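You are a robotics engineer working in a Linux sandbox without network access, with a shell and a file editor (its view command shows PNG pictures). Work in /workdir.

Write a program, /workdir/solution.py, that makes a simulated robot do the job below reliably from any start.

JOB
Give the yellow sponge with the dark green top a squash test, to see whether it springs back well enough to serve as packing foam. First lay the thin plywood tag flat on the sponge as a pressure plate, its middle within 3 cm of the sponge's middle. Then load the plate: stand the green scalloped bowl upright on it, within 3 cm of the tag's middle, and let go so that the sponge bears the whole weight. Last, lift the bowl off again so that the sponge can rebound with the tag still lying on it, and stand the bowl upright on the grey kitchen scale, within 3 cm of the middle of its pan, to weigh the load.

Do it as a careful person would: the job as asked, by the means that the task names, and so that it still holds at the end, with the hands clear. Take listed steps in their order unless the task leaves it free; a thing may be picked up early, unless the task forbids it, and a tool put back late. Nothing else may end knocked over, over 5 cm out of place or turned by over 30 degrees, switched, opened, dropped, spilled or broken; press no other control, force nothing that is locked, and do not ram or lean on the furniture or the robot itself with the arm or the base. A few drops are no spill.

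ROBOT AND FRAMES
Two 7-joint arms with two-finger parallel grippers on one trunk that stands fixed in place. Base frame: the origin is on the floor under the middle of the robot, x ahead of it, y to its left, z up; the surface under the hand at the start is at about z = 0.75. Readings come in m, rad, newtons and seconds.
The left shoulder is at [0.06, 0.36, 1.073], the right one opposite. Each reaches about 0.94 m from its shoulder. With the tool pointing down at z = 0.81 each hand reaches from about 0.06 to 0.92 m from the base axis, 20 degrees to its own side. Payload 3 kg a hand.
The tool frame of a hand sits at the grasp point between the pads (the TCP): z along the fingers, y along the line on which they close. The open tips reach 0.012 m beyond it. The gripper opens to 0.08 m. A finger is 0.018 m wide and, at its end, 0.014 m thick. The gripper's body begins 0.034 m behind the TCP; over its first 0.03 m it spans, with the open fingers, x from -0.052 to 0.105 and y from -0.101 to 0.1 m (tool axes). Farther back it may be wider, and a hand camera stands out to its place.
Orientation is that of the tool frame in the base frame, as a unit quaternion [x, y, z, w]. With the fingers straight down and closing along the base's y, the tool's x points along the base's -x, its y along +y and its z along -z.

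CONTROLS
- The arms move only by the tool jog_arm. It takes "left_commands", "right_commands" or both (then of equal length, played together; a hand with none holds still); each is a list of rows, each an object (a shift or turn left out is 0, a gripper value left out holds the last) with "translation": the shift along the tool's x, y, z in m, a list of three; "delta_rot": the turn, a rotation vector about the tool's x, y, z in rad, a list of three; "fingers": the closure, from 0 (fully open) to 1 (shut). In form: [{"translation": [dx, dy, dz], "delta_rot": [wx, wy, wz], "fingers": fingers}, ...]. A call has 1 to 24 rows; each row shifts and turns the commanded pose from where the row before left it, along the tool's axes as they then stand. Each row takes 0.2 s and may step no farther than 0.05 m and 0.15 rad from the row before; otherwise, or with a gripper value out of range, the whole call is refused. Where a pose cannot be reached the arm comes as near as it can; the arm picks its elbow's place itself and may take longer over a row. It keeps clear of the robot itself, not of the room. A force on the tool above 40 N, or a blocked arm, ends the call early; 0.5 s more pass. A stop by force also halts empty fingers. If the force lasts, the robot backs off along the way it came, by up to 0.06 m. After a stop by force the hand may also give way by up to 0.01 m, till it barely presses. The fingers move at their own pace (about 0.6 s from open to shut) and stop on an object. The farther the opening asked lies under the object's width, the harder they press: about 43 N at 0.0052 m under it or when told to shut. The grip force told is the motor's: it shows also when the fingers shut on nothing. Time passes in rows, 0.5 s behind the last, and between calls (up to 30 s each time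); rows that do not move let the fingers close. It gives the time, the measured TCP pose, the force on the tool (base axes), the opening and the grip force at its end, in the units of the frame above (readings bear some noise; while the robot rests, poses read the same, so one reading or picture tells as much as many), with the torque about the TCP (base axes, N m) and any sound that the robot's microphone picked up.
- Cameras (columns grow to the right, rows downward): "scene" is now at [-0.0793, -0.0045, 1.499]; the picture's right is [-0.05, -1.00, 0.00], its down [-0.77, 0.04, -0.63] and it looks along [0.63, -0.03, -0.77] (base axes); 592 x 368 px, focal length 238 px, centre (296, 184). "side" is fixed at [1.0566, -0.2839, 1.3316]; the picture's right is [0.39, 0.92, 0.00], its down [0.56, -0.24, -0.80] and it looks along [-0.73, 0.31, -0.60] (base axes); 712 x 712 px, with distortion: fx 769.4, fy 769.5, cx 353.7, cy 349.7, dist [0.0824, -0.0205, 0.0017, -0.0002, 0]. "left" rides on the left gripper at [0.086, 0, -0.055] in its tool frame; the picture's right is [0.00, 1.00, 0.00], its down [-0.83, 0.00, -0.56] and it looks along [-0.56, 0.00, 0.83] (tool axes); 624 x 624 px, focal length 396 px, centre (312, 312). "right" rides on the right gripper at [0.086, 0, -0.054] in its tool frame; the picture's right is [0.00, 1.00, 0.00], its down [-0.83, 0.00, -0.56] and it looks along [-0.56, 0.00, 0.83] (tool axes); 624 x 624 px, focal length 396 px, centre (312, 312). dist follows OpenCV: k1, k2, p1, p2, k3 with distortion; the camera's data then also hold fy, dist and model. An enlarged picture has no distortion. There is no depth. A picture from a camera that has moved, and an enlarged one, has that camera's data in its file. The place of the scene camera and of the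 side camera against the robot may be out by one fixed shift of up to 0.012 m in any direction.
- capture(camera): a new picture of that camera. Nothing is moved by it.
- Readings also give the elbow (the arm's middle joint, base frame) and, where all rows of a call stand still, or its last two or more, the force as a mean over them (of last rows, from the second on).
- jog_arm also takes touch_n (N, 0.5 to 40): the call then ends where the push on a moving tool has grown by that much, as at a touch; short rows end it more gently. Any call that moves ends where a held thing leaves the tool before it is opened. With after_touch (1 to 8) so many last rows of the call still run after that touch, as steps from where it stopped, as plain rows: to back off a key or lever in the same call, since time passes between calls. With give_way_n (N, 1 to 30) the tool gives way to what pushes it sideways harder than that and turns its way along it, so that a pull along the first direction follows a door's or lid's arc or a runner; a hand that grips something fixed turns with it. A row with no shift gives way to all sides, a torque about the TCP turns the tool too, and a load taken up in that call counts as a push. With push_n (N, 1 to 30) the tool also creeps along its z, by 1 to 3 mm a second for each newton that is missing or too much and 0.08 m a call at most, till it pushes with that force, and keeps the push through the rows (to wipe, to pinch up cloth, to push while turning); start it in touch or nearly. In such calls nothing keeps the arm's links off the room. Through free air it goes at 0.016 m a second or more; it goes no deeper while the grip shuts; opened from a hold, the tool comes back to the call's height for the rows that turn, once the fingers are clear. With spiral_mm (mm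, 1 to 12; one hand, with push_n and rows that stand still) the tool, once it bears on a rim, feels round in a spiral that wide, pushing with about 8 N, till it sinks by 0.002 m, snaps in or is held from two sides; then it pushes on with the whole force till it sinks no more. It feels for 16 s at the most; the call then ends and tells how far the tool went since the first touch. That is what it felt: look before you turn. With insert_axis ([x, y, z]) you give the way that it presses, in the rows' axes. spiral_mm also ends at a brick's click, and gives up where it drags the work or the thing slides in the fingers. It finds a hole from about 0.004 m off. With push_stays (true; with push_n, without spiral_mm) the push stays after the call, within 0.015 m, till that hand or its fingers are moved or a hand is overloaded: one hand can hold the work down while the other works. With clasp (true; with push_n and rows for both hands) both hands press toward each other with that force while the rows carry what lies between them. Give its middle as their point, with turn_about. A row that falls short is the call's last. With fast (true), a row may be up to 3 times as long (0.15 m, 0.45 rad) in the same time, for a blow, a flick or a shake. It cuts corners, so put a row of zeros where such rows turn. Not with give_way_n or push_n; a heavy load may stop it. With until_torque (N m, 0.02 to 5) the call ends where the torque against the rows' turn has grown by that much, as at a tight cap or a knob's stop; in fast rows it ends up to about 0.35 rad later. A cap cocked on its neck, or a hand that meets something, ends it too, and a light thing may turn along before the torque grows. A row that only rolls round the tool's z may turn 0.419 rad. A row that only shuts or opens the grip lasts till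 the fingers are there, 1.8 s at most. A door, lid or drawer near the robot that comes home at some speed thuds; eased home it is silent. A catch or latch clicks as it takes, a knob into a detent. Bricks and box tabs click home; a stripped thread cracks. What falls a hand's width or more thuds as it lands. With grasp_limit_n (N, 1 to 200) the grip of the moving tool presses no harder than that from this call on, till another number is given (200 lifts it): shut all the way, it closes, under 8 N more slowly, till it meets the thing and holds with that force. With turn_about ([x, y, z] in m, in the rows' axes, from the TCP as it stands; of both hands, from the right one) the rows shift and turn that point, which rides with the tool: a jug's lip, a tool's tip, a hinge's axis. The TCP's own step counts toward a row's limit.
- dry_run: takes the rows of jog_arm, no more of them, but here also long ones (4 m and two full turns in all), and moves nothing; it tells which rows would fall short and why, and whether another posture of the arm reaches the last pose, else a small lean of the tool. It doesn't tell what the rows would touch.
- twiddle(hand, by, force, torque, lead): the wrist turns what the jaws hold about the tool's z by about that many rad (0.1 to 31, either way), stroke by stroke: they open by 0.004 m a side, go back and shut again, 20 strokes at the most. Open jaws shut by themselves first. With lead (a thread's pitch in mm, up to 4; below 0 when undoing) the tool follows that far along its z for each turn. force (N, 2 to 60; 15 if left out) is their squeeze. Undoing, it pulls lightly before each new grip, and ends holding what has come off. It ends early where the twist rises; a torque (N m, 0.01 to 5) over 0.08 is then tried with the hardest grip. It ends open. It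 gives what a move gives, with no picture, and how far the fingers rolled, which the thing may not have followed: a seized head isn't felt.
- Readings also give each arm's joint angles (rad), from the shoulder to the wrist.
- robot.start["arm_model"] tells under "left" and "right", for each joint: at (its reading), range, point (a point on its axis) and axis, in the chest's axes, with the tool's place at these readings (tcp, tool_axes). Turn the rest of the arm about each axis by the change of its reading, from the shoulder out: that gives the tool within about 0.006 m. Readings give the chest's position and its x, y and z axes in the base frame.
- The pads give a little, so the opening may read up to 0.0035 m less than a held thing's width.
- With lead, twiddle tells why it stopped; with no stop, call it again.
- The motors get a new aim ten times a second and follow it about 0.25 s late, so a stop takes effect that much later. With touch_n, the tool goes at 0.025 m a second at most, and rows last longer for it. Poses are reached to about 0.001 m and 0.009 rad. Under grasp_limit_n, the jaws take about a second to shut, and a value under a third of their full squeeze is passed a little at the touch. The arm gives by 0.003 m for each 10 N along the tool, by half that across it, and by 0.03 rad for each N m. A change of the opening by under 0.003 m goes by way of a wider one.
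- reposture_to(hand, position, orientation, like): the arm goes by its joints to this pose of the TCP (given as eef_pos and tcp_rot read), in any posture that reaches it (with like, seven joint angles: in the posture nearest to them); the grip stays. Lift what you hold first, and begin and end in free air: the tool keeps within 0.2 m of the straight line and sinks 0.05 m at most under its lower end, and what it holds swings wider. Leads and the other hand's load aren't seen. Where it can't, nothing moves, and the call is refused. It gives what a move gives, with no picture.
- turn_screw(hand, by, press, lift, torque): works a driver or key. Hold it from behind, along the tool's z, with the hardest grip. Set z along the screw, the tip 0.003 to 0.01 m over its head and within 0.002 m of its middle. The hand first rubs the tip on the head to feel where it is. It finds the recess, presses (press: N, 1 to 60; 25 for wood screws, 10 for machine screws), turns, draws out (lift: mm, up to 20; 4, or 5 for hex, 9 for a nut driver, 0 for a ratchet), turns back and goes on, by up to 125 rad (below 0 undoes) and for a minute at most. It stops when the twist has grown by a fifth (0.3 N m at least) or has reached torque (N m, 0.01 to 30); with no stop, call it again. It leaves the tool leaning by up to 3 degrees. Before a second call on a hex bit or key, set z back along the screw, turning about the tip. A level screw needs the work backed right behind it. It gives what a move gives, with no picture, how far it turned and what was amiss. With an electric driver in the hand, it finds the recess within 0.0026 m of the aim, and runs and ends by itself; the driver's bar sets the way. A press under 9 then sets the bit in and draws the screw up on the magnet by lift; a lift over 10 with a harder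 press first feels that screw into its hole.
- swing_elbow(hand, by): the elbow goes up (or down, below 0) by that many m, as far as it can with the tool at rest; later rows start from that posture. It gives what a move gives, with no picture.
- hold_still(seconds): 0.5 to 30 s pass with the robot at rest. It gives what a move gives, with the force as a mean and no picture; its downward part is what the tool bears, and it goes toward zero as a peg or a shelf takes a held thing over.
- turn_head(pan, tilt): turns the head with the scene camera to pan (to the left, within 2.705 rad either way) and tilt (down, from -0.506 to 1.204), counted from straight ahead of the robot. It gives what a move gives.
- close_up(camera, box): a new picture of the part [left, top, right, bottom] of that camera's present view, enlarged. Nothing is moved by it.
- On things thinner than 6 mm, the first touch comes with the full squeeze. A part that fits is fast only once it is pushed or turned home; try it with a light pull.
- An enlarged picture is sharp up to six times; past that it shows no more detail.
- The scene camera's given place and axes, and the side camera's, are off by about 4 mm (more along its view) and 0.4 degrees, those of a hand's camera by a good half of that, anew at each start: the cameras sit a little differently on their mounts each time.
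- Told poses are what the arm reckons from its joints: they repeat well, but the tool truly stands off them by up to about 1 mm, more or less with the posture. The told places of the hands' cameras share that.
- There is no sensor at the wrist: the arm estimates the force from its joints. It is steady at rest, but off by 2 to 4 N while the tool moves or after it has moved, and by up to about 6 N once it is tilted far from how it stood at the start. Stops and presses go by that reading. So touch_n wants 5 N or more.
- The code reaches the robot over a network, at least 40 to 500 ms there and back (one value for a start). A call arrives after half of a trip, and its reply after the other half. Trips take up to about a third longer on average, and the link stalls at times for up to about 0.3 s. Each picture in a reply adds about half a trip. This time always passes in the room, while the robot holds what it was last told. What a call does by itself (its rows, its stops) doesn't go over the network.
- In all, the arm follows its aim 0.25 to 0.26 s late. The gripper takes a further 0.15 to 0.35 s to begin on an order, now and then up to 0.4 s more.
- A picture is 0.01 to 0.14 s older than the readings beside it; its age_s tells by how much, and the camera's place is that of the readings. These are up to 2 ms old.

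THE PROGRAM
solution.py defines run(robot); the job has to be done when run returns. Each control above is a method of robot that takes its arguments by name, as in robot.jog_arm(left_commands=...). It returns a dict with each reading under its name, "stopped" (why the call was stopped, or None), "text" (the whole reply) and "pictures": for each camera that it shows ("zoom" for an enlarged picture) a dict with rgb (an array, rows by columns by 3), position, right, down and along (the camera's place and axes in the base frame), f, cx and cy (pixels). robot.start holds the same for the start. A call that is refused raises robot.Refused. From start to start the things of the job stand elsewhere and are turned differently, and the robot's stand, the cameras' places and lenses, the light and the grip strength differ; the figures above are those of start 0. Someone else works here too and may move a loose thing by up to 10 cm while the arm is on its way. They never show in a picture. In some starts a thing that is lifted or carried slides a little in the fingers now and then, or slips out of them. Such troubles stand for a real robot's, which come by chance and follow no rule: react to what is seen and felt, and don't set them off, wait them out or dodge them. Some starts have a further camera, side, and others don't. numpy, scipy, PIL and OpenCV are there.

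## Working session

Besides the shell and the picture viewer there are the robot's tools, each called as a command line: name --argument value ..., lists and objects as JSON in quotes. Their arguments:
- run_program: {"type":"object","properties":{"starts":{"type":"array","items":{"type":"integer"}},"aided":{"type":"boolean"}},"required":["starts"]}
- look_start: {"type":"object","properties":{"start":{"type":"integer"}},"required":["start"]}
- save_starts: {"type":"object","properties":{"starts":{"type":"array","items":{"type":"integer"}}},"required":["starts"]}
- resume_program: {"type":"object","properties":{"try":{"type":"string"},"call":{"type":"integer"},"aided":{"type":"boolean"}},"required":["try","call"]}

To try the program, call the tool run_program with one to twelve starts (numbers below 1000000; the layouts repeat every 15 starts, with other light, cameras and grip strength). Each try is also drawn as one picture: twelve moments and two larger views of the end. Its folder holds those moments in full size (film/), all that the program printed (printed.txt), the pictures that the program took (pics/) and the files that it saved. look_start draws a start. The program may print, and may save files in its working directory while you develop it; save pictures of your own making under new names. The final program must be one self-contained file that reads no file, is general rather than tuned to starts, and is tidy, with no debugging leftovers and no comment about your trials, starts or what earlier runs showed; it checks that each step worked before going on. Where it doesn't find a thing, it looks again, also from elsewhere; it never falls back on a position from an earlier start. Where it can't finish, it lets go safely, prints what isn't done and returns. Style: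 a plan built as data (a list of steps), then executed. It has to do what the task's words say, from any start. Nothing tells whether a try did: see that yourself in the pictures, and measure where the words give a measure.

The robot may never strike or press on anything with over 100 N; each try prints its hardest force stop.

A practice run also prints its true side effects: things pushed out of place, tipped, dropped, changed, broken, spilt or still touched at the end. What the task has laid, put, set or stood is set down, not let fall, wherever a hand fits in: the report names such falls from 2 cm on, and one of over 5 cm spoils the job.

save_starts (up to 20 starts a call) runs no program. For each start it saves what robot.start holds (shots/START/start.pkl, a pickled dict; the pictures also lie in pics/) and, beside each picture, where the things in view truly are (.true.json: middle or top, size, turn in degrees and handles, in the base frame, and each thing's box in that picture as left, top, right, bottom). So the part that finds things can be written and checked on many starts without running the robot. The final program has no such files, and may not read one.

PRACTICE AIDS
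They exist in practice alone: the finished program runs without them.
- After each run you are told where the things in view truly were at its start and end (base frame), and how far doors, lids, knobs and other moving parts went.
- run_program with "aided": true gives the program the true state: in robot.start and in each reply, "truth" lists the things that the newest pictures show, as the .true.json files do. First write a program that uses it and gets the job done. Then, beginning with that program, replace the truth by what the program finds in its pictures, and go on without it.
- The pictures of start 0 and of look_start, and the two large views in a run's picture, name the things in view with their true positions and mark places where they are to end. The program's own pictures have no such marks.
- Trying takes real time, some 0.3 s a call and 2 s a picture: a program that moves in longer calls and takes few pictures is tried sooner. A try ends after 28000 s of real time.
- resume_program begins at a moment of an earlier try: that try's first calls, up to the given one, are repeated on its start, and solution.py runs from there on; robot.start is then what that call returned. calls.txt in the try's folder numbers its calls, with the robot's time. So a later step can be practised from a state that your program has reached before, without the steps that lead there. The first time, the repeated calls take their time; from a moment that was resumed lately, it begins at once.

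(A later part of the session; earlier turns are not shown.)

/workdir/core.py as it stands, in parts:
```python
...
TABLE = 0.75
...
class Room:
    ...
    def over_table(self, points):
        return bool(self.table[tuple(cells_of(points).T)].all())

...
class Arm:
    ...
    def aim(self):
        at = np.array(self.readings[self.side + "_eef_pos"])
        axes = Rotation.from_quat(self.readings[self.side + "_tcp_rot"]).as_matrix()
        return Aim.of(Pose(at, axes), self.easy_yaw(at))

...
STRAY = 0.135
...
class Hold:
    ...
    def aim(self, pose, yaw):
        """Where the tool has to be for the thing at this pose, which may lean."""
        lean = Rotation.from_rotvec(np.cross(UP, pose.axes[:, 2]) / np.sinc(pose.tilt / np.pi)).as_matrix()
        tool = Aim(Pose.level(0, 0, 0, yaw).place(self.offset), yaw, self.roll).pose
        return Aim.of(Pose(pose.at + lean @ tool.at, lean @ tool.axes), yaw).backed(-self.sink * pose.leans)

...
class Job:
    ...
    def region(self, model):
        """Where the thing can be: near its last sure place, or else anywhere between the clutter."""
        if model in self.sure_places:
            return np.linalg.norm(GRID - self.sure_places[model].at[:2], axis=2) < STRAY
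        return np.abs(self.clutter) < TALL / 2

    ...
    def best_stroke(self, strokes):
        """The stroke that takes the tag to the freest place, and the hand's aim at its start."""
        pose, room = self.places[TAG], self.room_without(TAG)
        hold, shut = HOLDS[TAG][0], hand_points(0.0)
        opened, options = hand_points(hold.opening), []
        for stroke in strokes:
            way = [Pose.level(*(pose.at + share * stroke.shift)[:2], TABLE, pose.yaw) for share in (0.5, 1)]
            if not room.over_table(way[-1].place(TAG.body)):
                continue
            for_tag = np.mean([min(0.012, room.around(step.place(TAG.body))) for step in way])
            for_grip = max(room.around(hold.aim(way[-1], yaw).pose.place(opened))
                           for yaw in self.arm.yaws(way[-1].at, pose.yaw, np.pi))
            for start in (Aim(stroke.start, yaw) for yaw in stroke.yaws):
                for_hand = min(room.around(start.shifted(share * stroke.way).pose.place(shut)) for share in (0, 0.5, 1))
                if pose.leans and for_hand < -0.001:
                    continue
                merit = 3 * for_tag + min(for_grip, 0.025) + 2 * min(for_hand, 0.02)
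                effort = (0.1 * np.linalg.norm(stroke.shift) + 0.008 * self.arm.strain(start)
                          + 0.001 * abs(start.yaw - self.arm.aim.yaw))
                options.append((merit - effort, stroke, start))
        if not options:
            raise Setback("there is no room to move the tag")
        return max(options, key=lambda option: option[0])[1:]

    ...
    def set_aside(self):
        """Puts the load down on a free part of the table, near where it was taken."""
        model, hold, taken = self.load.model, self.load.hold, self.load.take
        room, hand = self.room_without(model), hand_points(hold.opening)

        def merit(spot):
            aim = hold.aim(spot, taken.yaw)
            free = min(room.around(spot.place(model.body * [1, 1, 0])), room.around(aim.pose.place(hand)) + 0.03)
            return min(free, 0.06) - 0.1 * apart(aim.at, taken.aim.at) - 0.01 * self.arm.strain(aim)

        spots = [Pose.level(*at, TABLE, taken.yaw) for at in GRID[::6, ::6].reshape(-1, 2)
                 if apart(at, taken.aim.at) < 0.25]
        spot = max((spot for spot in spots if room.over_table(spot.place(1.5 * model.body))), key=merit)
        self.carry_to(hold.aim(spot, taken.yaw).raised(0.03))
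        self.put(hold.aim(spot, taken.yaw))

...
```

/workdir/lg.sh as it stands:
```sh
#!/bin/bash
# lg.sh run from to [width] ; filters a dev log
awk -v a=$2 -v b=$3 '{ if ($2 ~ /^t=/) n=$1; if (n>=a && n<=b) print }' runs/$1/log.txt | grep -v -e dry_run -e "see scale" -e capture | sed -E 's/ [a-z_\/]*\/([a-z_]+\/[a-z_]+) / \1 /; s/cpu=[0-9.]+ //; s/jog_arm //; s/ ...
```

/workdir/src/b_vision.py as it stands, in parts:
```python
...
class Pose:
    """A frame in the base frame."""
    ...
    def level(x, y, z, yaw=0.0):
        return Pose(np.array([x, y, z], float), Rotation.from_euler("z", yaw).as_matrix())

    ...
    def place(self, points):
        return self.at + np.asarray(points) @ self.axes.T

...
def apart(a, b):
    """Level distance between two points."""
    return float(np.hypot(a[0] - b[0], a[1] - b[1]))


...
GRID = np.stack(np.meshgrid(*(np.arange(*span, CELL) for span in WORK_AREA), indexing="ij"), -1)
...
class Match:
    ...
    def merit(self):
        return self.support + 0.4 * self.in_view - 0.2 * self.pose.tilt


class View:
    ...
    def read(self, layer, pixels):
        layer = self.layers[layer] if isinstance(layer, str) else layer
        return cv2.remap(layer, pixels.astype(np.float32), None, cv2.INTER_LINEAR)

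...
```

run_program --starts '[10,0,3,7,8,13]' --aided true

```text
start 10: the program ran to its end; ended at 116 s after 72 calls; force stops 0; side effects: none; picture: runs/017_start10/film.png
truly, at the start (base frame, m): plywood gift tag middle [0.488, 0.076, 0.751], turned 90.0 degrees; sponge middle [0.466, -0.088, 0.766]; green scalloped bowl middle [0.665, 0.195, 0.775], turned 119.0 degrees; kitchen scale pan top [0.668, -0.1, 0.768], turned -90.0 degrees; glue remover spray trigger middle [0.394, -0.28, 0.93], turned to -0.0 degrees (shut 0.0, open 20.0); measuring jug middle [0.7, -0.34, 0.822], turned -70.0 degrees; toggles drawer middle [0.439, -0.399, 0.884], slid to 0.0 (shut 0.0, open 0.11); glue remover spray middle [0.42, -0.265, 0.862], turned 30.0 degrees; wood beads drawer middle [0.439, -0.399, 0.828], slid to 0.0 (shut 0.0, open 0.11); kitchen scale tare button middle [0.564, -0.155, 0.769], slid to -0.0 (shut 0.0, open 0.002); steel hoops drawer middle [0.439, -0.506, 0.884], slid to 0.0 (shut 0.0, open 0.11); pink bead strand middle [0.623, 0.382, 0.759]; repairs drawer middle [0.439, -0.399, 0.772], slid to 0.0 (shut 0.0, open 0.11); kitchen scale middle [0.65, -0.1, 0.759], turned -90.0 degrees; brass wire drawer middle [0.439, -0.506, 0.828], slid to 0.0 (shut 0.0, open 0.11); beaded wire bangle middle [0.48, 0.29, 0.753], turned 90.0 degrees
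truly, at the end (base frame, m): plywood gift tag middle [0.467, -0.087, 0.784], turned 22.0 degrees; sponge middle [0.466, -0.088, 0.766]; green scalloped bowl middle [0.665, 0.195, 0.775], turned 119.0 degrees; kitchen scale pan top [0.668, -0.1, 0.768], turned -90.0 degrees; toggles drawer middle [0.439, -0.399, 0.884], slid to 0.0 (shut 0.0, open 0.11); steel hoops drawer middle [0.439, -0.506, 0.884], slid to 0.0 (shut 0.0, open 0.11); glue remover spray trigger middle [0.394, -0.28, 0.93], turned to -0.0 degrees (shut 0.0, open 20.0); wood beads drawer middle [0.439, -0.399, 0.828], slid to 0.0 (shut 0.0, open 0.11); brass wire drawer middle [0.439, -0.506, 0.828], slid to 0.0 (shut 0.0, open 0.11); findings chest middle [0.435, -0.56, 0.837], turned 90.0 degrees; jewellery box lid middle [0.455, 0.46, 0.806], turned to -0.0 degrees (shut 0.0, open 100.0); glue remover spray middle [0.42, -0.265, 0.862], turned 30.0 degrees; repairs drawer middle [0.439, -0.399, 0.772], slid to 0.0 (shut 0.0, open 0.11); walnut jewellery box middle [0.455, 0.46, 0.775], turned 90.0 degrees; tags drawer middle [0.439, -0.506, 0.772], slid to 0.0 (shut 0.0, open 0.11); beaded wire bangle middle [0.48, 0.29, 0.753], turned 90.0 degrees
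truly, parts that move: glue remover spray trigger turns from 0 (shut) to 20 (open) degrees: -0 at the start, -0 to -0 on the way, -0 at the end; toggles drawer slides from 0 (shut) to 110 (open) mm: 0 at the start, 0 to 0 on the way, 0 at the end; wood beads drawer slides from 0 (shut) to 110 (open) mm: 0 at the start, 0 to 0 on the way, 0 at the end; kitchen scale tare button slides from 0 (shut) to 2 (open) mm: -0 at the start, -0 to -0 on the way, -0 at the end; steel hoops drawer slides from 0 (shut) to 110 (open) mm: 0 at the start, 0 to 0 on the way, 0 at the end; repairs drawer slides from 0 (shut) to 110 (open) mm: 0 at the start, 0 to 0 on the way, 0 at the end; brass wire drawer slides from 0 (shut) to 110 (open) mm: 0 at the start, 0 to 0 on the way, 0 at the end; jewellery box lid turns from 0 (shut) to 100 (open) degrees: -0 at the start, -0 to -0 on the way, -0 at the end
t=30 tag slipped out of the fingers
DROP 0.062 0.005 -> tilt 12 sponge [0.466, -0.088, 0.766]
t=57 tag slipped out of the fingers
DROP 0.062 -0.022 -> tilt 13 sponge [0.466, -0.088, 0.766]
t=83 tag slipped out of the fingers

start 0: the program ran to its end; ended at 139 s after 94 calls; force stops 0; side effects: ply tag doesn't lie flat; picture: runs/017_start0/film.png
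truly, at the start (base frame, m): plywood gift tag middle [0.337, 0.135, 0.751], turned 90.0 degrees; sponge middle [0.413, -0.09, 0.766]; green scalloped bowl middle [0.571, 0.037, 0.775], turned 13.0 degrees; kitchen scale pan top [0.618, -0.15, 0.768], turned -90.0 degrees; glue remover spray trigger middle [0.344, -0.33, 0.93], turned to -0.0 degrees (shut 0.0, open 20.0); glue remover spray middle [0.37, -0.315, 0.862], turned 30.0 degrees; toggles drawer middle [0.389, -0.449, 0.884], slid to 0.0 (shut 0.0, open 0.11); pink bead strand middle [0.573, 0.332, 0.759]; beaded wire bangle middle [0.43, 0.24, 0.753], turned 90.0 degrees; kitchen scale tare button middle [0.514, -0.205, 0.769], slid to -0.0 (shut 0.0, open 0.002); measuring jug middle [0.65, -0.39, 0.822], turned -70.0 degrees; ash gem box middle [0.661, 0.41, 0.769], turned 91.0 degrees; kitchen scale middle [0.6, -0.15, 0.759], turned -90.0 degrees; gold heart bead middle [0.755, 0.012, 0.756], turned -100.0 degrees; heart print bead middle [0.812, 0.074, 0.756], turned 60.0 degrees; heart print bead middle [0.807, 0.064, 0.756], turned 120.0 degrees
truly, at the end (base frame, m): plywood gift tag middle [0.506, -0.06, 0.772], turned 58.0 degrees; sponge middle [0.424, -0.089, 0.766]; green scalloped bowl middle [0.571, 0.037, 0.775], turned 13.0 degrees; kitchen scale pan top [0.618, -0.15, 0.768], turned -90.0 degrees; toggles drawer middle [0.389, -0.449, 0.884], slid to 0.0 (shut 0.0, open 0.11); glue remover spray trigger middle [0.344, -0.33, 0.93], turned to -0.0 degrees (shut 0.0, open 20.0); steel hoops drawer middle [0.389, -0.556, 0.884], slid to 0.0 (shut 0.0, open 0.11); wood beads drawer middle [0.389, -0.449, 0.828], slid to 0.0 (shut 0.0, open 0.11); jewellery box lid middle [0.405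, 0.41, 0.806], turned to -0.0 degrees (shut 0.0, open 100.0); glue remover spray middle [0.37, -0.315, 0.862], turned 30.0 degrees; star charms drawer middle [0.389, -0.664, 0.884], slid to 0.0 (shut 0.0, open 0.11); findings chest middle [0.385, -0.61, 0.837], turned 90.0 degrees; repairs drawer middle [0.389, -0.449, 0.772], slid to 0.0 (shut 0.0, open 0.11); measuring jug middle [0.65, -0.39, 0.822], turned -70.0 degrees; walnut jewellery box middle [0.405, 0.41, 0.775], turned 90.0 degrees; tags drawer middle [0.389, -0.556, 0.772], slid to 0.0 (shut 0.0, open 0.11)
truly, parts that move: glue remover spray trigger turns from 0 (shut) to 20 (open) degrees: -0 at the start, -0 to -0 on the way, -0 at the end; toggles drawer slides from 0 (shut) to 110 (open) mm: 0 at the start, 0 to 0 on the way, 0 at the end; kitchen scale tare button slides from 0 (shut) to 2 (open) mm: -0 at the start, -0 to -0 on the way, -0 at the end; jewellery box lid turns from 0 (shut) to 100 (open) degrees: -0 at the start, -0 to -0 on the way, -0 at the end; repairs drawer slides from 0 (shut) to 110 (open) mm: 0 at the start, 0 to 0 on the way, 0 at the end; wood beads drawer slides from 0 (shut) to 110 (open) mm: 0 at the start, 0 to 0 on the way, 0 at the end; tags drawer slides from 0 (shut) to 110 (open) mm: 0 at the start, 0 to 0 on the way, 0 at the end; steel hoops drawer slides from 0 (shut) to 110 (open) mm: 0 at the start, 0 to 0 on the way, 0 at the end
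t=13 tag has moved
t=34 tag slipped out of the fingers
t=37 push
t=59 slide
DROP 0.062 -0.004 -> tilt 30 sponge [0.421, -0.085, 0.766]
t=98 tag slipped out of the fingers
t=101 push
t=123 push
t=123 setback: there is no room to move the tag
t=126 push
t=126 setback: there is no room to move the tag
t=128 push
t=128 setback: there is no room to move the tag
t=130 push
t=130 setback: there is no room to move the tag
t=132 push
t=132 setback: there is no room to move the tag
t=133 push
t=133 setback: there is no room to move the tag
t=139 not done: lay the tag on the sponge

start 3: the program ran to its end; ended at 60 s after 48 calls; force stops 0; side effects: ply tag doesn't lie flat; picture: runs/017_start3/film.png
truly, at the start (base frame, m): plywood gift tag middle [0.406, 0.053, 0.751], turned 90.0 degrees; sponge middle [0.345, -0.185, 0.766]; green scalloped bowl middle [0.584, 0.102, 0.775], turned -45.0 degrees; kitchen scale pan top [0.618, -0.15, 0.768], turned -90.0 degrees; glue remover spray trigger middle [0.344, -0.33, 0.93], turned to -0.0 degrees (shut 0.0, open 20.0); toggles drawer middle [0.389, -0.449, 0.884], slid to 0.0 (shut 0.0, open 0.11); measuring jug middle [0.65, -0.39, 0.822], turned -70.0 degrees; gold heart bead middle [0.755, 0.012, 0.756], turned -100.0 degrees; glue remover spray middle [0.37, -0.315, 0.862], turned 30.0 degrees; pink bead strand middle [0.573, 0.332, 0.759]; heart print bead middle [0.812, 0.074, 0.756], turned 60.0 degrees; heart print bead middle [0.807, 0.064, 0.756], turned 120.0 degrees; heart print bead middle [0.806, 0.058, 0.756], turned 170.0 degrees; gold heart bead middle [0.756, 0.0, 0.756], turned -70.0 degrees; gold heart bead middle [0.77, 0.011, 0.756], turned -110.0 degrees; rose pearl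 strand middle [0.814, 0.247, 0.759]
truly, at the end (base frame, m): plywood gift tag middle [0.376, -0.226, 0.773], turned 80.0 degrees; sponge middle [0.345, -0.185, 0.766]; green scalloped bowl middle [0.584, 0.102, 0.775], turned -45.0 degrees; kitchen scale pan top [0.618, -0.15, 0.768], turned -90.0 degrees; toggles drawer middle [0.389, -0.449, 0.884], slid to 0.0 (shut 0.0, open 0.11); glue remover spray trigger middle [0.344, -0.33, 0.93], turned to -0.0 degrees (shut 0.0, open 20.0); steel hoops drawer middle [0.389, -0.556, 0.884], slid to 0.0 (shut 0.0, open 0.11); wood beads drawer middle [0.389, -0.449, 0.828], slid to 0.0 (shut 0.0, open 0.11); brass wire drawer middle [0.389, -0.556, 0.828], slid to 0.0 (shut 0.0, open 0.11); glue remover spray middle [0.37, -0.315, 0.862], turned 30.0 degrees; jewellery box lid middle [0.405, 0.41, 0.806], turned to -0.0 degrees (shut 0.0, open 100.0); star charms drawer middle [0.389, -0.664, 0.884], slid to 0.0 (shut 0.0, open 0.11); findings chest middle [0.385, -0.61, 0.837], turned 90.0 degrees; repairs drawer middle [0.389, -0.449, 0.772], slid to 0.0 (shut 0.0, open 0.11); measuring jug middle [0.65, -0.39, 0.822], turned -70.0 degrees; walnut jewellery box middle [0.405, 0.41, 0.775], turned 90.0 degrees
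truly, parts that move: glue remover spray trigger turns from 0 (shut) to 20 (open) degrees: -0 at the start, -0 to -0 on the way, -0 at the end; toggles drawer slides from 0 (shut) to 110 (open) mm: 0 at the start, 0 to 0 on the way, 0 at the end; wood beads drawer slides from 0 (shut) to 110 (open) mm: 0 at the start, 0 to 0 on the way, 0 at the end; steel hoops drawer slides from 0 (shut) to 110 (open) mm: 0 at the start, 0 to 0 on the way, 0 at the end; jewellery box lid turns from 0 (shut) to 100 (open) degrees: -0 at the start, -0 to -0 on the way, -0 at the end; kitchen scale tare button slides from 0 (shut) to 2 (open) mm: -0 at the start, -0 to -0 on the way, -0 at the end; repairs drawer slides from 0 (shut) to 110 (open) mm: 0 at the start, 0 to 0 on the way, 0 at the end; brass wire drawer slides from 0 (shut) to 110 (open) mm: 0 at the start, 0 to 0 on the way, 0 at the end
DROP 0.002 -0.046 -> tilt 27 sponge [0.345, -0.185, 0.766]
t=35 tag slipped out of the fingers
t=38 push
t=38 setback: there is no room to move the tag
t=42 push
t=42 setback: there is no room to move the tag
t=44 push
t=44 setback: there is no room to move the tag
t=46 push
t=46 setback: there is no room to move the tag
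t=48 push
t=48 setback: there is no room to move the tag
t=50 push
t=50 setback: there is no room to move the tag
t=52 push
t=52 setback: there is no room to move the tag
t=54 push
t=54 setback: there is no room to move the tag
t=60 not done: lay the tag on the sponge

start 7: the program ran to its end; ended at 55 s after 53 calls; force stops 0; side effects: ply tag doesn't lie flat; picture: runs/017_start7/film.png
truly, at the start (base frame, m): plywood gift tag middle [0.37, -0.05, 0.751], turned 90.0 degrees; sponge middle [0.57, 0.091, 0.766]; green scalloped bowl middle [0.665, 0.268, 0.775], turned -108.0 degrees; kitchen scale pan top [0.618, -0.1, 0.768], turned -90.0 degrees; kitchen scale middle [0.6, -0.1, 0.759], turned -90.0 degrees; kitchen scale tare button middle [0.514, -0.155, 0.769], slid to -0.0 (shut 0.0, open 0.002); measuring jug middle [0.65, -0.34, 0.822], turned -70.0 degrees; glue remover spray trigger middle [0.344, -0.28, 0.93], turned to -0.0 degrees (shut 0.0, open 20.0); green bead strand middle [0.746, -0.132, 0.758]; glue remover spray middle [0.37, -0.265, 0.862], turned 30.0 degrees; green bead strand middle [0.757, -0.149, 0.756]; peach bead strand middle [0.756, -0.052, 0.759]; peach bead strand middle [0.758, -0.041, 0.757]; pink bead strand middle [0.573, 0.382, 0.759]; peach bead strand middle [0.763, -0.035, 0.757]; peach bead strand middle [0.772, -0.03, 0.757]
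truly, at the end (base frame, m): plywood gift tag middle [0.564, 0.073, 0.782], turned 127.0 degrees; sponge middle [0.582, 0.106, 0.766]; green scalloped bowl middle [0.665, 0.268, 0.775], turned -108.0 degrees; kitchen scale pan top [0.618, -0.1, 0.768], turned -90.0 degrees; toggles drawer middle [0.389, -0.399, 0.884], slid to 0.0 (shut 0.0, open 0.11); steel hoops drawer middle [0.389, -0.506, 0.884], slid to 0.0 (shut 0.0, open 0.11); glue remover spray trigger middle [0.344, -0.28, 0.93], turned to -0.0 degrees (shut 0.0, open 20.0); star charms drawer middle [0.389, -0.614, 0.884], slid to 0.0 (shut 0.0, open 0.11); wood beads drawer middle [0.389, -0.399, 0.828], slid to 0.0 (shut 0.0, open 0.11); brass wire drawer middle [0.389, -0.506, 0.828], slid to 0.0 (shut 0.0, open 0.11); findings chest middle [0.385, -0.56, 0.837], turned 90.0 degrees; jewellery box lid middle [0.405, 0.46, 0.806], turned to -0.0 degrees (shut 0.0, open 100.0); glue remover spray middle [0.37, -0.265, 0.862], turned 30.0 degrees; repairs drawer middle [0.389, -0.399, 0.772], slid to 0.0 (shut 0.0, open 0.11); walnut jewellery box middle [0.405, 0.46, 0.775], turned 90.0 degrees; tags drawer middle [0.389, -0.506, 0.772], slid to 0.0 (shut 0.0, open 0.11)
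truly, parts that move: kitchen scale tare button slides from 0 (shut) to 2 (open) mm: -0 at the start, -0 to -0 on the way, -0 at the end; glue remover spray trigger turns from 0 (shut) to 20 (open) degrees: -0 at the start, -0 to -0 on the way, -0 at the end; jewellery box lid turns from 0 (shut) to 100 (open) degrees: -0 at the start, -0 to -0 on the way, -0 at the end; toggles drawer slides from 0 (shut) to 110 (open) mm: 0 at the start, 0 to 0 on the way, 0 at the end; steel hoops drawer slides from 0 (shut) to 110 (open) mm: 0 at the start, 0 to 0 on the way, 0 at the end; wood beads drawer slides from 0 (shut) to 110 (open) mm: 0 at the start, 0 to 0 on the way, 0 at the end; brass wire drawer slides from 0 (shut) to 110 (open) mm: 0 at the start, 0 to 0 on the way, 0 at the end; repairs drawer slides from 0 (shut) to 110 (open) mm: 0 at the start, 0 to 0 on the way, 0 at the end
t=26 tag slipped out of the fingers
t=40 fingers didn't get hold of the tag
t=43 push
t=43 setback: there is no room to move the tag
t=44 push
t=44 setback: there is no room to move the tag
t=46 push
t=46 setback: there is no room to move the tag
t=47 push
t=47 setback: there is no room to move the tag
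t=48 push
t=48 setback: there is no room to move the tag
t=49 push
t=49 setback: there is no room to move the tag
t=50 push
t=50 setback: there is no room to move the tag
t=55 not done: lay the tag on the sponge

start 8: the program ran to its end; ended at 79 s after 72 calls; force stops 0; side effects: ply tag doesn't lie flat; picture: runs/017_start8/film.png
truly, at the start (base frame, m): plywood gift tag middle [0.502, -0.053, 0.751], turned 90.0 degrees; sponge middle [0.298, -0.229, 0.766]; green scalloped bowl middle [0.574, 0.123, 0.775], turned -121.0 degrees; kitchen scale pan top [0.568, -0.2, 0.768], turned -90.0 degrees; measuring jug middle [0.6, -0.44, 0.822], turned -70.0 degrees; kitchen scale tare button middle [0.464, -0.255, 0.769], slid to -0.0 (shut 0.0, open 0.002); kitchen scale middle [0.55, -0.2, 0.759], turned -90.0 degrees; pink bead strand middle [0.523, 0.282, 0.759]; glue remover spray trigger middle [0.293, -0.38, 0.93], turned to -0.0 degrees (shut 0.0, open 20.0); green bead strand middle [0.696, -0.233, 0.758]; green bead strand middle [0.707, -0.249, 0.756]; beaded wire bangle middle [0.38, 0.19, 0.753], turned 90.0 degrees; glue remover spray middle [0.32, -0.365, 0.862], turned 30.0 degrees; toggles drawer middle [0.339, -0.499, 0.884], slid to 0.0 (shut 0.0, open 0.11); peach bead strand middle [0.706, -0.152, 0.759]; gold heart bead middle [0.705, -0.039, 0.756], turned -100.0 degrees
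truly, at the end (base frame, m): plywood gift tag middle [0.293, -0.276, 0.774], turned 85.0 degrees; sponge middle [0.298, -0.229, 0.766]; green scalloped bowl middle [0.574, 0.123, 0.775], turned -121.0 degrees; kitchen scale pan top [0.568, -0.2, 0.768], turned -90.0 degrees; glue remover spray trigger middle [0.293, -0.38, 0.93], turned to -0.0 degrees (shut 0.0, open 20.0); toggles drawer middle [0.339, -0.499, 0.884], slid to 0.0 (shut 0.0, open 0.11); steel hoops drawer middle [0.339, -0.606, 0.884], slid to 0.0 (shut 0.0, open 0.11); wood beads drawer middle [0.339, -0.499, 0.828], slid to 0.0 (shut 0.0, open 0.11); glue remover spray middle [0.32, -0.365, 0.862], turned 30.0 degrees; measuring jug middle [0.6, -0.44, 0.822], turned -70.0 degrees; jewellery box lid middle [0.355, 0.36, 0.806], turned to -0.0 degrees (shut 0.0, open 100.0); brass wire drawer middle [0.339, -0.606, 0.828], slid to 0.0 (shut 0.0, open 0.11); blue bead strand middle [0.531, 0.427, 0.76]; repairs drawer middle [0.339, -0.499, 0.772], slid to 0.0 (shut 0.0, open 0.11); walnut jewellery box middle [0.355, 0.36, 0.775], turned 90.0 degrees; findings chest middle [0.335, -0.66, 0.837], turned 90.0 degrees
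truly, parts that move: kitchen scale tare button slides from 0 (shut) to 2 (open) mm: -0 at the start, -0 to -0 on the way, -0 at the end; glue remover spray trigger turns from 0 (shut) to 20 (open) degrees: -0 at the start, -0 to -0 on the way, -0 at the end; toggles drawer slides from 0 (shut) to 110 (open) mm: 0 at the start, 0 to 0 on the way, 0 at the end; jewellery box lid turns from 0 (shut) to 100 (open) degrees: -0 at the start, -0 to -0 on the way, -0 at the end; cleaner lid turns from 0 (shut) to 102 (open) degrees: -0 at the start, -0 to -0 on the way, -0 at the end; wood beads drawer slides from 0 (shut) to 110 (open) mm: 0 at the start, 0 to 0 on the way, 0 at the end; repairs drawer slides from 0 (shut) to 110 (open) mm: 0 at the start, 0 to 0 on the way, 0 at the end; steel hoops drawer slides from 0 (shut) to 110 (open) mm: 0 at the start, 0 to 0 on the way, 0 at the end
t=24 tag slipped out of the fingers
t=39 fingers didn't get hold of the tag
DROP 0.000 -0.035 -> tilt 32 sponge [0.298, -0.229, 0.766]
t=62 tag slipped out of the fingers
t=65 push
t=65 setback: there is no room to move the tag
t=67 push
t=67 setback: there is no room to move the tag
t=68 push
t=68 setback: there is no room to move the tag
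t=70 push
t=70 setback: there is no room to move the tag
t=71 push
t=71 setback: there is no room to move the tag
t=72 push
t=72 setback: there is no room to move the tag
t=78 not done: lay the tag on the sponge

start 13: the program ran to its end; ended at 178 s after 141 calls; force stops 0; side effects: ply tag was dropped, not set down; picture: runs/017_start13/film.png
truly, at the start (base frame, m): plywood gift tag middle [0.486, 0.07, 0.751], turned 90.0 degrees; sponge middle [0.388, 0.009, 0.766]; green scalloped bowl middle [0.656, 0.207, 0.775], turned -139.0 degrees; kitchen scale pan top [0.668, -0.1, 0.768], turned -90.0 degrees; kitchen scale middle [0.65, -0.1, 0.759], turned -90.0 degrees; kitchen scale tare button middle [0.564, -0.155, 0.769], slid to -0.0 (shut 0.0, open 0.002); measuring jug middle [0.7, -0.34, 0.822], turned -70.0 degrees; green bead strand middle [0.796, -0.133, 0.758]; green bead strand middle [0.807, -0.149, 0.756]; peach bead strand middle [0.806, -0.052, 0.759]; beaded wire bangle middle [0.48, 0.29, 0.753], turned 90.0 degrees; peach bead strand middle [0.808, -0.042, 0.757]; peach bead strand middle [0.813, -0.035, 0.757]; glue remover spray middle [0.42, -0.265, 0.862], turned 30.0 degrees; peach bead strand middle [0.822, -0.031, 0.757]; jewellery box lid middle [0.455, 0.46, 0.806], turned to -0.0 degrees (shut 0.0, open 100.0)
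truly, at the end (base frame, m): plywood gift tag middle [0.074, 0.225, 0.047], turned 155.0 degrees; sponge middle [0.388, 0.009, 0.766]; green scalloped bowl middle [0.656, 0.207, 0.775], turned -139.0 degrees; kitchen scale pan top [0.668, -0.1, 0.768], turned -90.0 degrees; toggles drawer middle [0.439, -0.399, 0.884], slid to 0.0 (shut 0.0, open 0.11); steel hoops drawer middle [0.439, -0.506, 0.884], slid to 0.0 (shut 0.0, open 0.11); glue remover spray trigger middle [0.393, -0.28, 0.93], turned to -0.0 degrees (shut 0.0, open 20.0); wood beads drawer middle [0.439, -0.399, 0.828], slid to 0.0 (shut 0.0, open 0.11); brass wire drawer middle [0.439, -0.506, 0.828], slid to 0.0 (shut 0.0, open 0.11); findings chest middle [0.435, -0.56, 0.837], turned 90.0 degrees; jewellery box lid middle [0.455, 0.46, 0.806], turned to -0.0 degrees (shut 0.0, open 100.0); glue remover spray middle [0.42, -0.265, 0.862], turned 30.0 degrees; repairs drawer middle [0.439, -0.399, 0.772], slid to 0.0 (shut 0.0, open 0.11); tags drawer middle [0.439, -0.506, 0.772], slid to 0.0 (shut 0.0, open 0.11); walnut jewellery box middle [0.455, 0.46, 0.775], turned 90.0 degrees; measuring jug middle [0.7, -0.34, 0.822], turned -70.0 degrees
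truly, parts that move: kitchen scale tare button slides from 0 (shut) to 2 (open) mm: -0 at the start, -0 to -0 on the way, -0 at the end; jewellery box lid turns from 0 (shut) to 100 (open) degrees: -0 at the start, -0 to -0 on the way, -0 at the end; glue remover spray trigger turns from 0 (shut) to 20 (open) degrees: -0 at the start, -0 to -0 on the way, -0 at the end; toggles drawer slides from 0 (shut) to 110 (open) mm: 0 at the start, 0 to 0 on the way, 0 at the end; steel hoops drawer slides from 0 (shut) to 110 (open) mm: 0 at the start, 0 to 0 on the way, 0 at the end; wood beads drawer slides from 0 (shut) to 110 (open) mm: 0 at the start, 0 to 0 on the way, 0 at the end; brass wire drawer slides from 0 (shut) to 110 (open) mm: 0 at the start, 0 to 0 on the way, 0 at the end; repairs drawer slides from 0 (shut) to 110 (open) mm: 0 at the start, 0 to 0 on the way, 0 at the end
t=16 tag has moved
DROP 0.039 0.042 -> tilt 175 sponge [0.388, 0.009, 0.766]
t=44 tag slipped out of the fingers
t=76 setback: can't see the tag
t=104 setback: can't see the tag
t=135 setback: can't see the tag
t=148 tag wasn't where it had been
t=158 setback: no arm reaches both the tag and its place
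t=167 setback: no arm reaches both the tag and its place
t=177 setback: no arm reaches both the tag and its place
t=177 not done: lay the tag on the sponge
```

```bash
cd /workdir && for s in 10 0 7 8; do echo "== $s"; grep -B4 -m1 "slipped" runs/017_start$s/log.txt | sed -E 's/cpu=[0-9.]+ //; s/ +/ /g; s/\|bowl[^|]*//; s/jog_arm transfer\///; s/STOP:.*(changed|limit|left the tool).*/STOP \1/' | cut -c1-200; done; grep -c "left the tool" runs/0{09,10,11,12,13,14}*/log.txt 2>/dev/null | tr '\n' ' ' | sed 's/runs\///g; s/\/log.txt//g'
```

```text
== 10
 15 t= 24.6 take/reach_down/move l[0.4884, 0.0744, 0.7628] yaw=-90 gap=0.0721 Fz=-0.6 | tag [0.488, 0.076, 0.751] 90.0 0 |onge [0.466, -0.088, 0.766] 
 16 t= 26.7 take/set_gap l[0.4884, 0.0744, 0.7628] yaw=-90 gap=0.0470 Fz=-0.4 | tag [0.488, 0.076, 0.752] 90.0 0 |onge [0.466, -0.088, 0.766] 
 17 t= 28.2 carry_to/carry/move l[0.4883, 0.0748, 0.8163] yaw=-90 gap=0.0470 Fz=1.4 | tag [0.488, 0.076, 0.805] 90.0 0 |onge [0.466, -0.088, 0.766] 
 18 t= 30.1 carry_to/carry/move l[0.506, 0.0163, 0.8226] yaw=-115 gap=0.0332 Fz=-0.3 | tag [0.505, 0.026, 0.751] 68.0 0 |onge [0.466, -0.088, 0.766] STOP left the tool
## setback: the tag slipped out of the fingers
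== 0
 25 t= 28.1 take/reach_down/move l[0.3636, 0.0403, 0.7622] yaw=-91 gap=0.0719 Fz=0.5 | tag [0.363, 0.04, 0.751] 89.0 0 |onge [0.413, -0.09, 0.766] 
 26 t= 30.1 take/set_gap l[0.3636, 0.0404, 0.7623] yaw=-91 gap=0.0469 Fz=-0.6 | tag [0.364, 0.04, 0.751] 89.0 0 |onge [0.413, -0.09, 0.766] 
 27 t= 31.4 carry_to/carry/move l[0.3637, 0.0407, 0.816] yaw=-91 gap=0.0469 Fz=-1.3 | tag [0.364, 0.04, 0.805] 89.0 0 |onge [0.413, -0.09, 0.766] 
 28 t= 33.9 carry_to/carry/move l[0.3587, -0.1276, 0.8179] yaw=-121 gap=0.0182 Fz=0.2 | tag [0.357, -0.095, 0.769] 58.0 47 |onge [0.413, -0.09, 0.766] STOP left the tool
## setback: the tag slipped out of the fingers
== 7
 15 t= 19.9 take/reach_down/move l[0.371, -0.0489, 0.7628] yaw=-90 gap=0.0719 Fz=-0.5 | tag [0.37, -0.05, 0.751] 90.0 0 |onge [0.57, 0.091, 0.766] 
 16 t= 21.9 take/set_gap l[0.371, -0.0489, 0.7627] yaw=-90 gap=0.0471 Fz=-1.2 | tag [0.371, -0.05, 0.752] 90.0 0 |onge [0.57, 0.091, 0.766] 
 17 t= 23.1 carry_to/carry/move l[0.3708, -0.0478, 0.8167] yaw=-90 gap=0.0471 Fz=-0.4 | tag [0.371, -0.049, 0.805] 90.0 0 |onge [0.57, 0.091, 0.766] 
 18 t= 25.9 carry_to/carry/move l[0.574, 0.0773, 0.824] yaw=-52 gap=0.0262 Fz=-0.2 | tag [0.555, 0.064, 0.783] 125.0 14 |onge [0.57, 0.091, 0.766] STOP left the tool
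## setback: the tag slipped out of the fingers
== 8
 14 t= 19.8 take/reach_down/land/feel l[0.5012, -0.0544, 0.763] yaw=-90 gap=0.0720 Fz=-0.4 | tag [0.502, -0.053, 0.751] 90.0 0 |onge [0.298, -0.229, 0.766] STOP changed
 15 t= 20.8 take/reach_down/move l[0.5005, -0.0536, 0.7631] yaw=-90 gap=0.0720 Fz=0.1 | tag [0.502, -0.053, 0.751] 90.0 0 |onge [0.298, -0.229, 0.766] 
 16 t= 22.5 take/set_gap l[0.5007, -0.0538, 0.7634] yaw=-90 gap=0.0470 Fz=0.6 | tag [0.5, -0.053, 0.752] 90.0 0 |onge [0.298, -0.229, 0.766] 
 17 t= 24.3 carry_to/carry/move l[0.5008, -0.0536, 0.8165] yaw=-90 gap=0.0000 Fz=-0.7 | tag [0.501, -0.053, 0.751] 90.0 0 |onge [0.298, -0.229, 0.766] STOP left the tool
## setback: the tag slipped out of the fingers
009_start0:0 009_start3:0 009_start5:0 010_start1:0 010_start5:0 011_start12:1 011_start13:0 011_start14:0 011_start2:0 011_start7:0 011_start9:0 012_start10:1 012_start11:2 012_start6:0 012_start8:0 013_start4:0 013_start8:0 014_start10:0 014_start4:0 
```

```bash
cd /workdir && ./lg.sh 017_start7 19 36 170 | grep -v "see bowl\|turn_he\|close_u\|park\|draw_back" | cut -c1-150;  ./lg.sh 017_start13 24 36 170 | grep -v "see bowl\|turn_he\|close_u\|see sponge" | cut -c1-150; ./lg.sh 017_start8 18 34 170 | grep -v "see bowl\|turn_he\|close_u\|see sponge" | cut -c1-150
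```

```text
 choose (0, 0, .0126) .072 take -52 put -43 room .040 putroom .059
 21 travel/move l[.5739, .077, .9251] yaw=-52 .0719 Fz=-.4 | tag [.555, .064, .783] 125.0 6 |onge [.57, .091, .766] 
 see sponge True [.5696, .0931, .75] yaw 138 tilt 0 err 2.2
 see tag True [.5557, .0655, .782] yaw 125 tilt 0 err 1.7
 choose (0, 0, .0126) .072 take -55 put -43 room .055 putroom .059
 24 take/move l[.5562, .0654, .8449] yaw=-55 .0719 Fz=.5 | tag [.555, .064, .783] 125.0 6 |onge [.57, .091, .766] 
 see sponge True [.5698, .0931, .75] yaw 138 tilt 0 err 2.1
 see tag True [.5559, .0652, .782] yaw 125 tilt 0 err 1.6
 26 reach_down/move l[.5558, .0652, .8121] yaw=-55 .0719 Fz=.6 | tag [.555, .064, .783] 125.0 6 |onge [.57, .091, .766] 
 27 reach_down/feel l[.5556, .0651, .799] yaw=-55 .0719 Fz=1.5 | tag [.555, .064, .783] 125.0 6 |onge [.57, .091, .766] 
 28 reach_down/move l[.5558, .0653, .7964] yaw=-55 .0719 Fz=.4 | tag [.555, .064, .783] 125.0 6 |onge [.57, .091, .766] 
 29 take/set_gap l[.5564, .0647, .7997] yaw=-55 .0046 Fz=9.6 | tag [.549, .058, .772] 124.0 62 |onge [.569, .091, .768] 
 30 take/set_gap l[.5568, .0649, .7999] yaw=-56 .0722 Fz=1.4 | tag [.564, .073, .782] 127.0 55 |onge [.582, .106, .766] 
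## setback: the fingers didn't get hold of the tag
 choose (0, 0, .0126) .072 take -55 put -42 room .055 putroom .063
 33 travel/move l[.5562, .0652, .9243] yaw=-55 .0722 Fz=-1.8 | tag [.564, .073, .782] 127.0 55 |onge [.582, .106, .766] 
 see sponge True [.581, .1081, .75] yaw 140 tilt 0 err 2.3
 see tag True [.5668, .0742, .7767] yaw 127 tilt 55 err 3.1
## push
## setback: there is no room to move the tag
 choose (0, 0, .0126) .072 take -53 put -40 room .048 putroom .051
 36 travel/move l[.5665, .074, .9197] yaw=-53 .0722 Fz=.8 | tag [.564, .073, .782] 127.0 55 |onge [.582, .106, .766] 
 24 carry/move l[.5429, .0706, .816] yaw=-92 .0470 Fz=-.2 | tag [.544, .068, .806] 88.0 0 |onge [.388, .009, .766] 
 25 carry/move l[.331, .0212, .8161] yaw=-56 .0470 Fz=-.8 | tag [.333, .019, .806] 124.0 0 |onge [.388, .009, .766] 
 26 transfer/set_gap l[.3312, .021, .8163] yaw=-56 .0599 Fz=-.3 | tag [.074, .226, .047] 155.0 174 |onge [.388, .009, .766] HEARD:thud
 27 transfer/move l[.3311, .0206, .8459] yaw=-56 .0599 Fz=-.6 | tag [.074, .226, .047] 155.0 177 |onge [.388, .009, .766] 
 28 transfer/set_gap l[.331, .0205, .8461] yaw=-56 .0000 Fz=-.7 | tag [.074, .226, .047] 155.0 175 |onge [.388, .009, .766] 
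## setback: the tag slipped out of the fingers
 29 draw_back/move l[.3309, .0209, .9152] yaw=-56 .0000 Fz=-1.8 | tag [.074, .226, .047] 155.0 178 |onge [.388, .009, .766] 
 choose (-.024, 0, .0126) .072 take -56 put -56 room .003 putroom .203
 31 travel/move l[.3175, .04, .8929] yaw=-56 .0725 Fz=-1.1 | tag [.074, .226, .047] 155.0 178 |onge [.388, .009, .766] 
 see tag True [.2709, -.0906, .782] yaw 90 tilt 0 err 372.8 BIG
 choose (0, 0, .0126) .072 take -90 put -56 room .122 putroom .179
 34 travel/move l[.2711, -.0905, .9244] yaw=-90 .0725 Fz=-.6 | tag [.074, .226, .047] 155.0 177 |onge [.388, .009, .766] 
 see tag False
 36 park/move l[.4607, .4412, 1.1272] yaw=0 .0725 Fz=-.7 | tag [.074, .225, .047] 155.0 180 |onge [.388, .009, .766] 
 18 draw_back/move l[.5008, -.0532, .9145] yaw=-90 .0000 Fz=-.3 | tag [.501, -.053, .751] 90.0 0 |onge [.298, -.229, .766] 
 choose (0, 0, .0126) .072 take -90 put -96 room .031 putroom .032
 20 travel/move l[.5007, -.0547, .8927] yaw=-90 .0720 Fz=2.1 | tag [.501, -.053, .751] 90.0 0 |onge [.298, -.229, .766] 
 see tag True [.4997, -.0547, .75] yaw -90 tilt 0 err 2.2
 choose (0, 0, .0126) .072 take -90 put -96 room .035 putroom .032
 23 take/move l[.5004, -.0545, .8127] yaw=-90 .0720 Fz=.9 | tag [.501, -.053, .751] 90.0 0 |onge [.298, -.229, .766] 
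 see tag True [.5001, -.0544, .75] yaw -90 tilt 0 err 1.7
 25 reach_down/move l[.4996, -.0543, .7807] yaw=-90 .0720 Fz=.4 | tag [.454, -.014, .751] 89.0 0 |onge [.298, -.229, .766] 
 26 land/feel l[.5002, -.054, .7651] yaw=-90 .0720 Fz=1.7 | tag [.439, -.002, .751] 89.0 0 |onge [.298, -.229, .766] 
 27 land/feel l[.5008, -.0539, .7629] yaw=-90 .0720 Fz=1.8 | tag [.439, -.002, .751] 89.0 0 |onge [.298, -.229, .766] STOP changed
 28 reach_down/move l[.4996, -.055, .7629] yaw=-90 .0720 Fz=.8 | tag [.439, -.002, .751] 89.0 0 |onge [.298, -.229, .766] 
 29 take/set_gap l[.4994, -.055, .7632] yaw=-90 .0000 Fz=.5 | tag [.439, -.002, .751] 89.0 0 |onge [.298, -.229, .766] 
 30 take/set_gap l[.4995, -.055, .7633] yaw=-90 .0714 Fz=.3 | tag [.439, -.002, .751] 89.0 0 |onge [.298, -.229, .766] 
## setback: the fingers didn't get hold of the tag
 31 draw_back/move l[.4999, -.0541, .9142] yaw=-90 .0714 Fz=.9 | tag [.439, -.002, .751] 89.0 0 |onge [.298, -.229, .766] 
 choose (0, 0, .0126) .072 take -90 put -96 room .031 putroom .032
 33 travel/move l[.5001, -.0546, .8935] yaw=-90 .0714 Fz=.5 | tag [.439, -.002, .751] 89.0 0 |onge [.298, -.229, .766] 
 see tag True [.4378, -.003, .75] yaw 90 tilt 0 err 1.5
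```

```bash
cd /workdir && python3 - <<'E'
def sub(p,a,b,n=1):
    s=open(p).read(); assert s.count(a)==n,(p,a,s.count(a)); open(p,'w').write(s.replace(a,b))
V='src/b_vision.py'; J='src/e_job.py'
sub(J,'''            return np.linalg.norm(GRID - self.sure_places[model].at[:2], axis=2) < STRAY
''','''            return (np.linalg.norm(GRID - self.sure_places[model].at[:2], axis=2) < STRAY) & (self.clutter >= 0)
''')
sub(J,'''        if not options:
            raise''','''        if not options:
            self.failed_grips = 0
            raise''')
sub(J,'''        spots = [Pose.level(*at, TABLE, taken.yaw) for at in GRID[::6, ::6].reshape(-1, 2)
                 if apart(at, taken.aim.at) < 0.25]
        spot = max((spot for spot in spots if room.over_table(spot.place(1.5 * model.body))), key=merit)
''','''        spots = [Pose.level(*at, TABLE, taken.yaw) for at in GRID[::6, ::6].reshape(-1, 2)
                 if apart(at, taken.aim.at) < 0.25]
        spot = max(spots, key=lambda spot: (room.over_table(spot.place(1.5 * model.body)), merit(spot)))
''')
E
./build.sh; cp core.py solution.py; python3 -m pyflakes solution.py 2>&1 | head; awk 'length>115{print FILENAME": "FNR": "length}' solution.py
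```

```text
python3.13: No module named pyflakes
solution.py: 239: 118
solution.py: 905: 120
```

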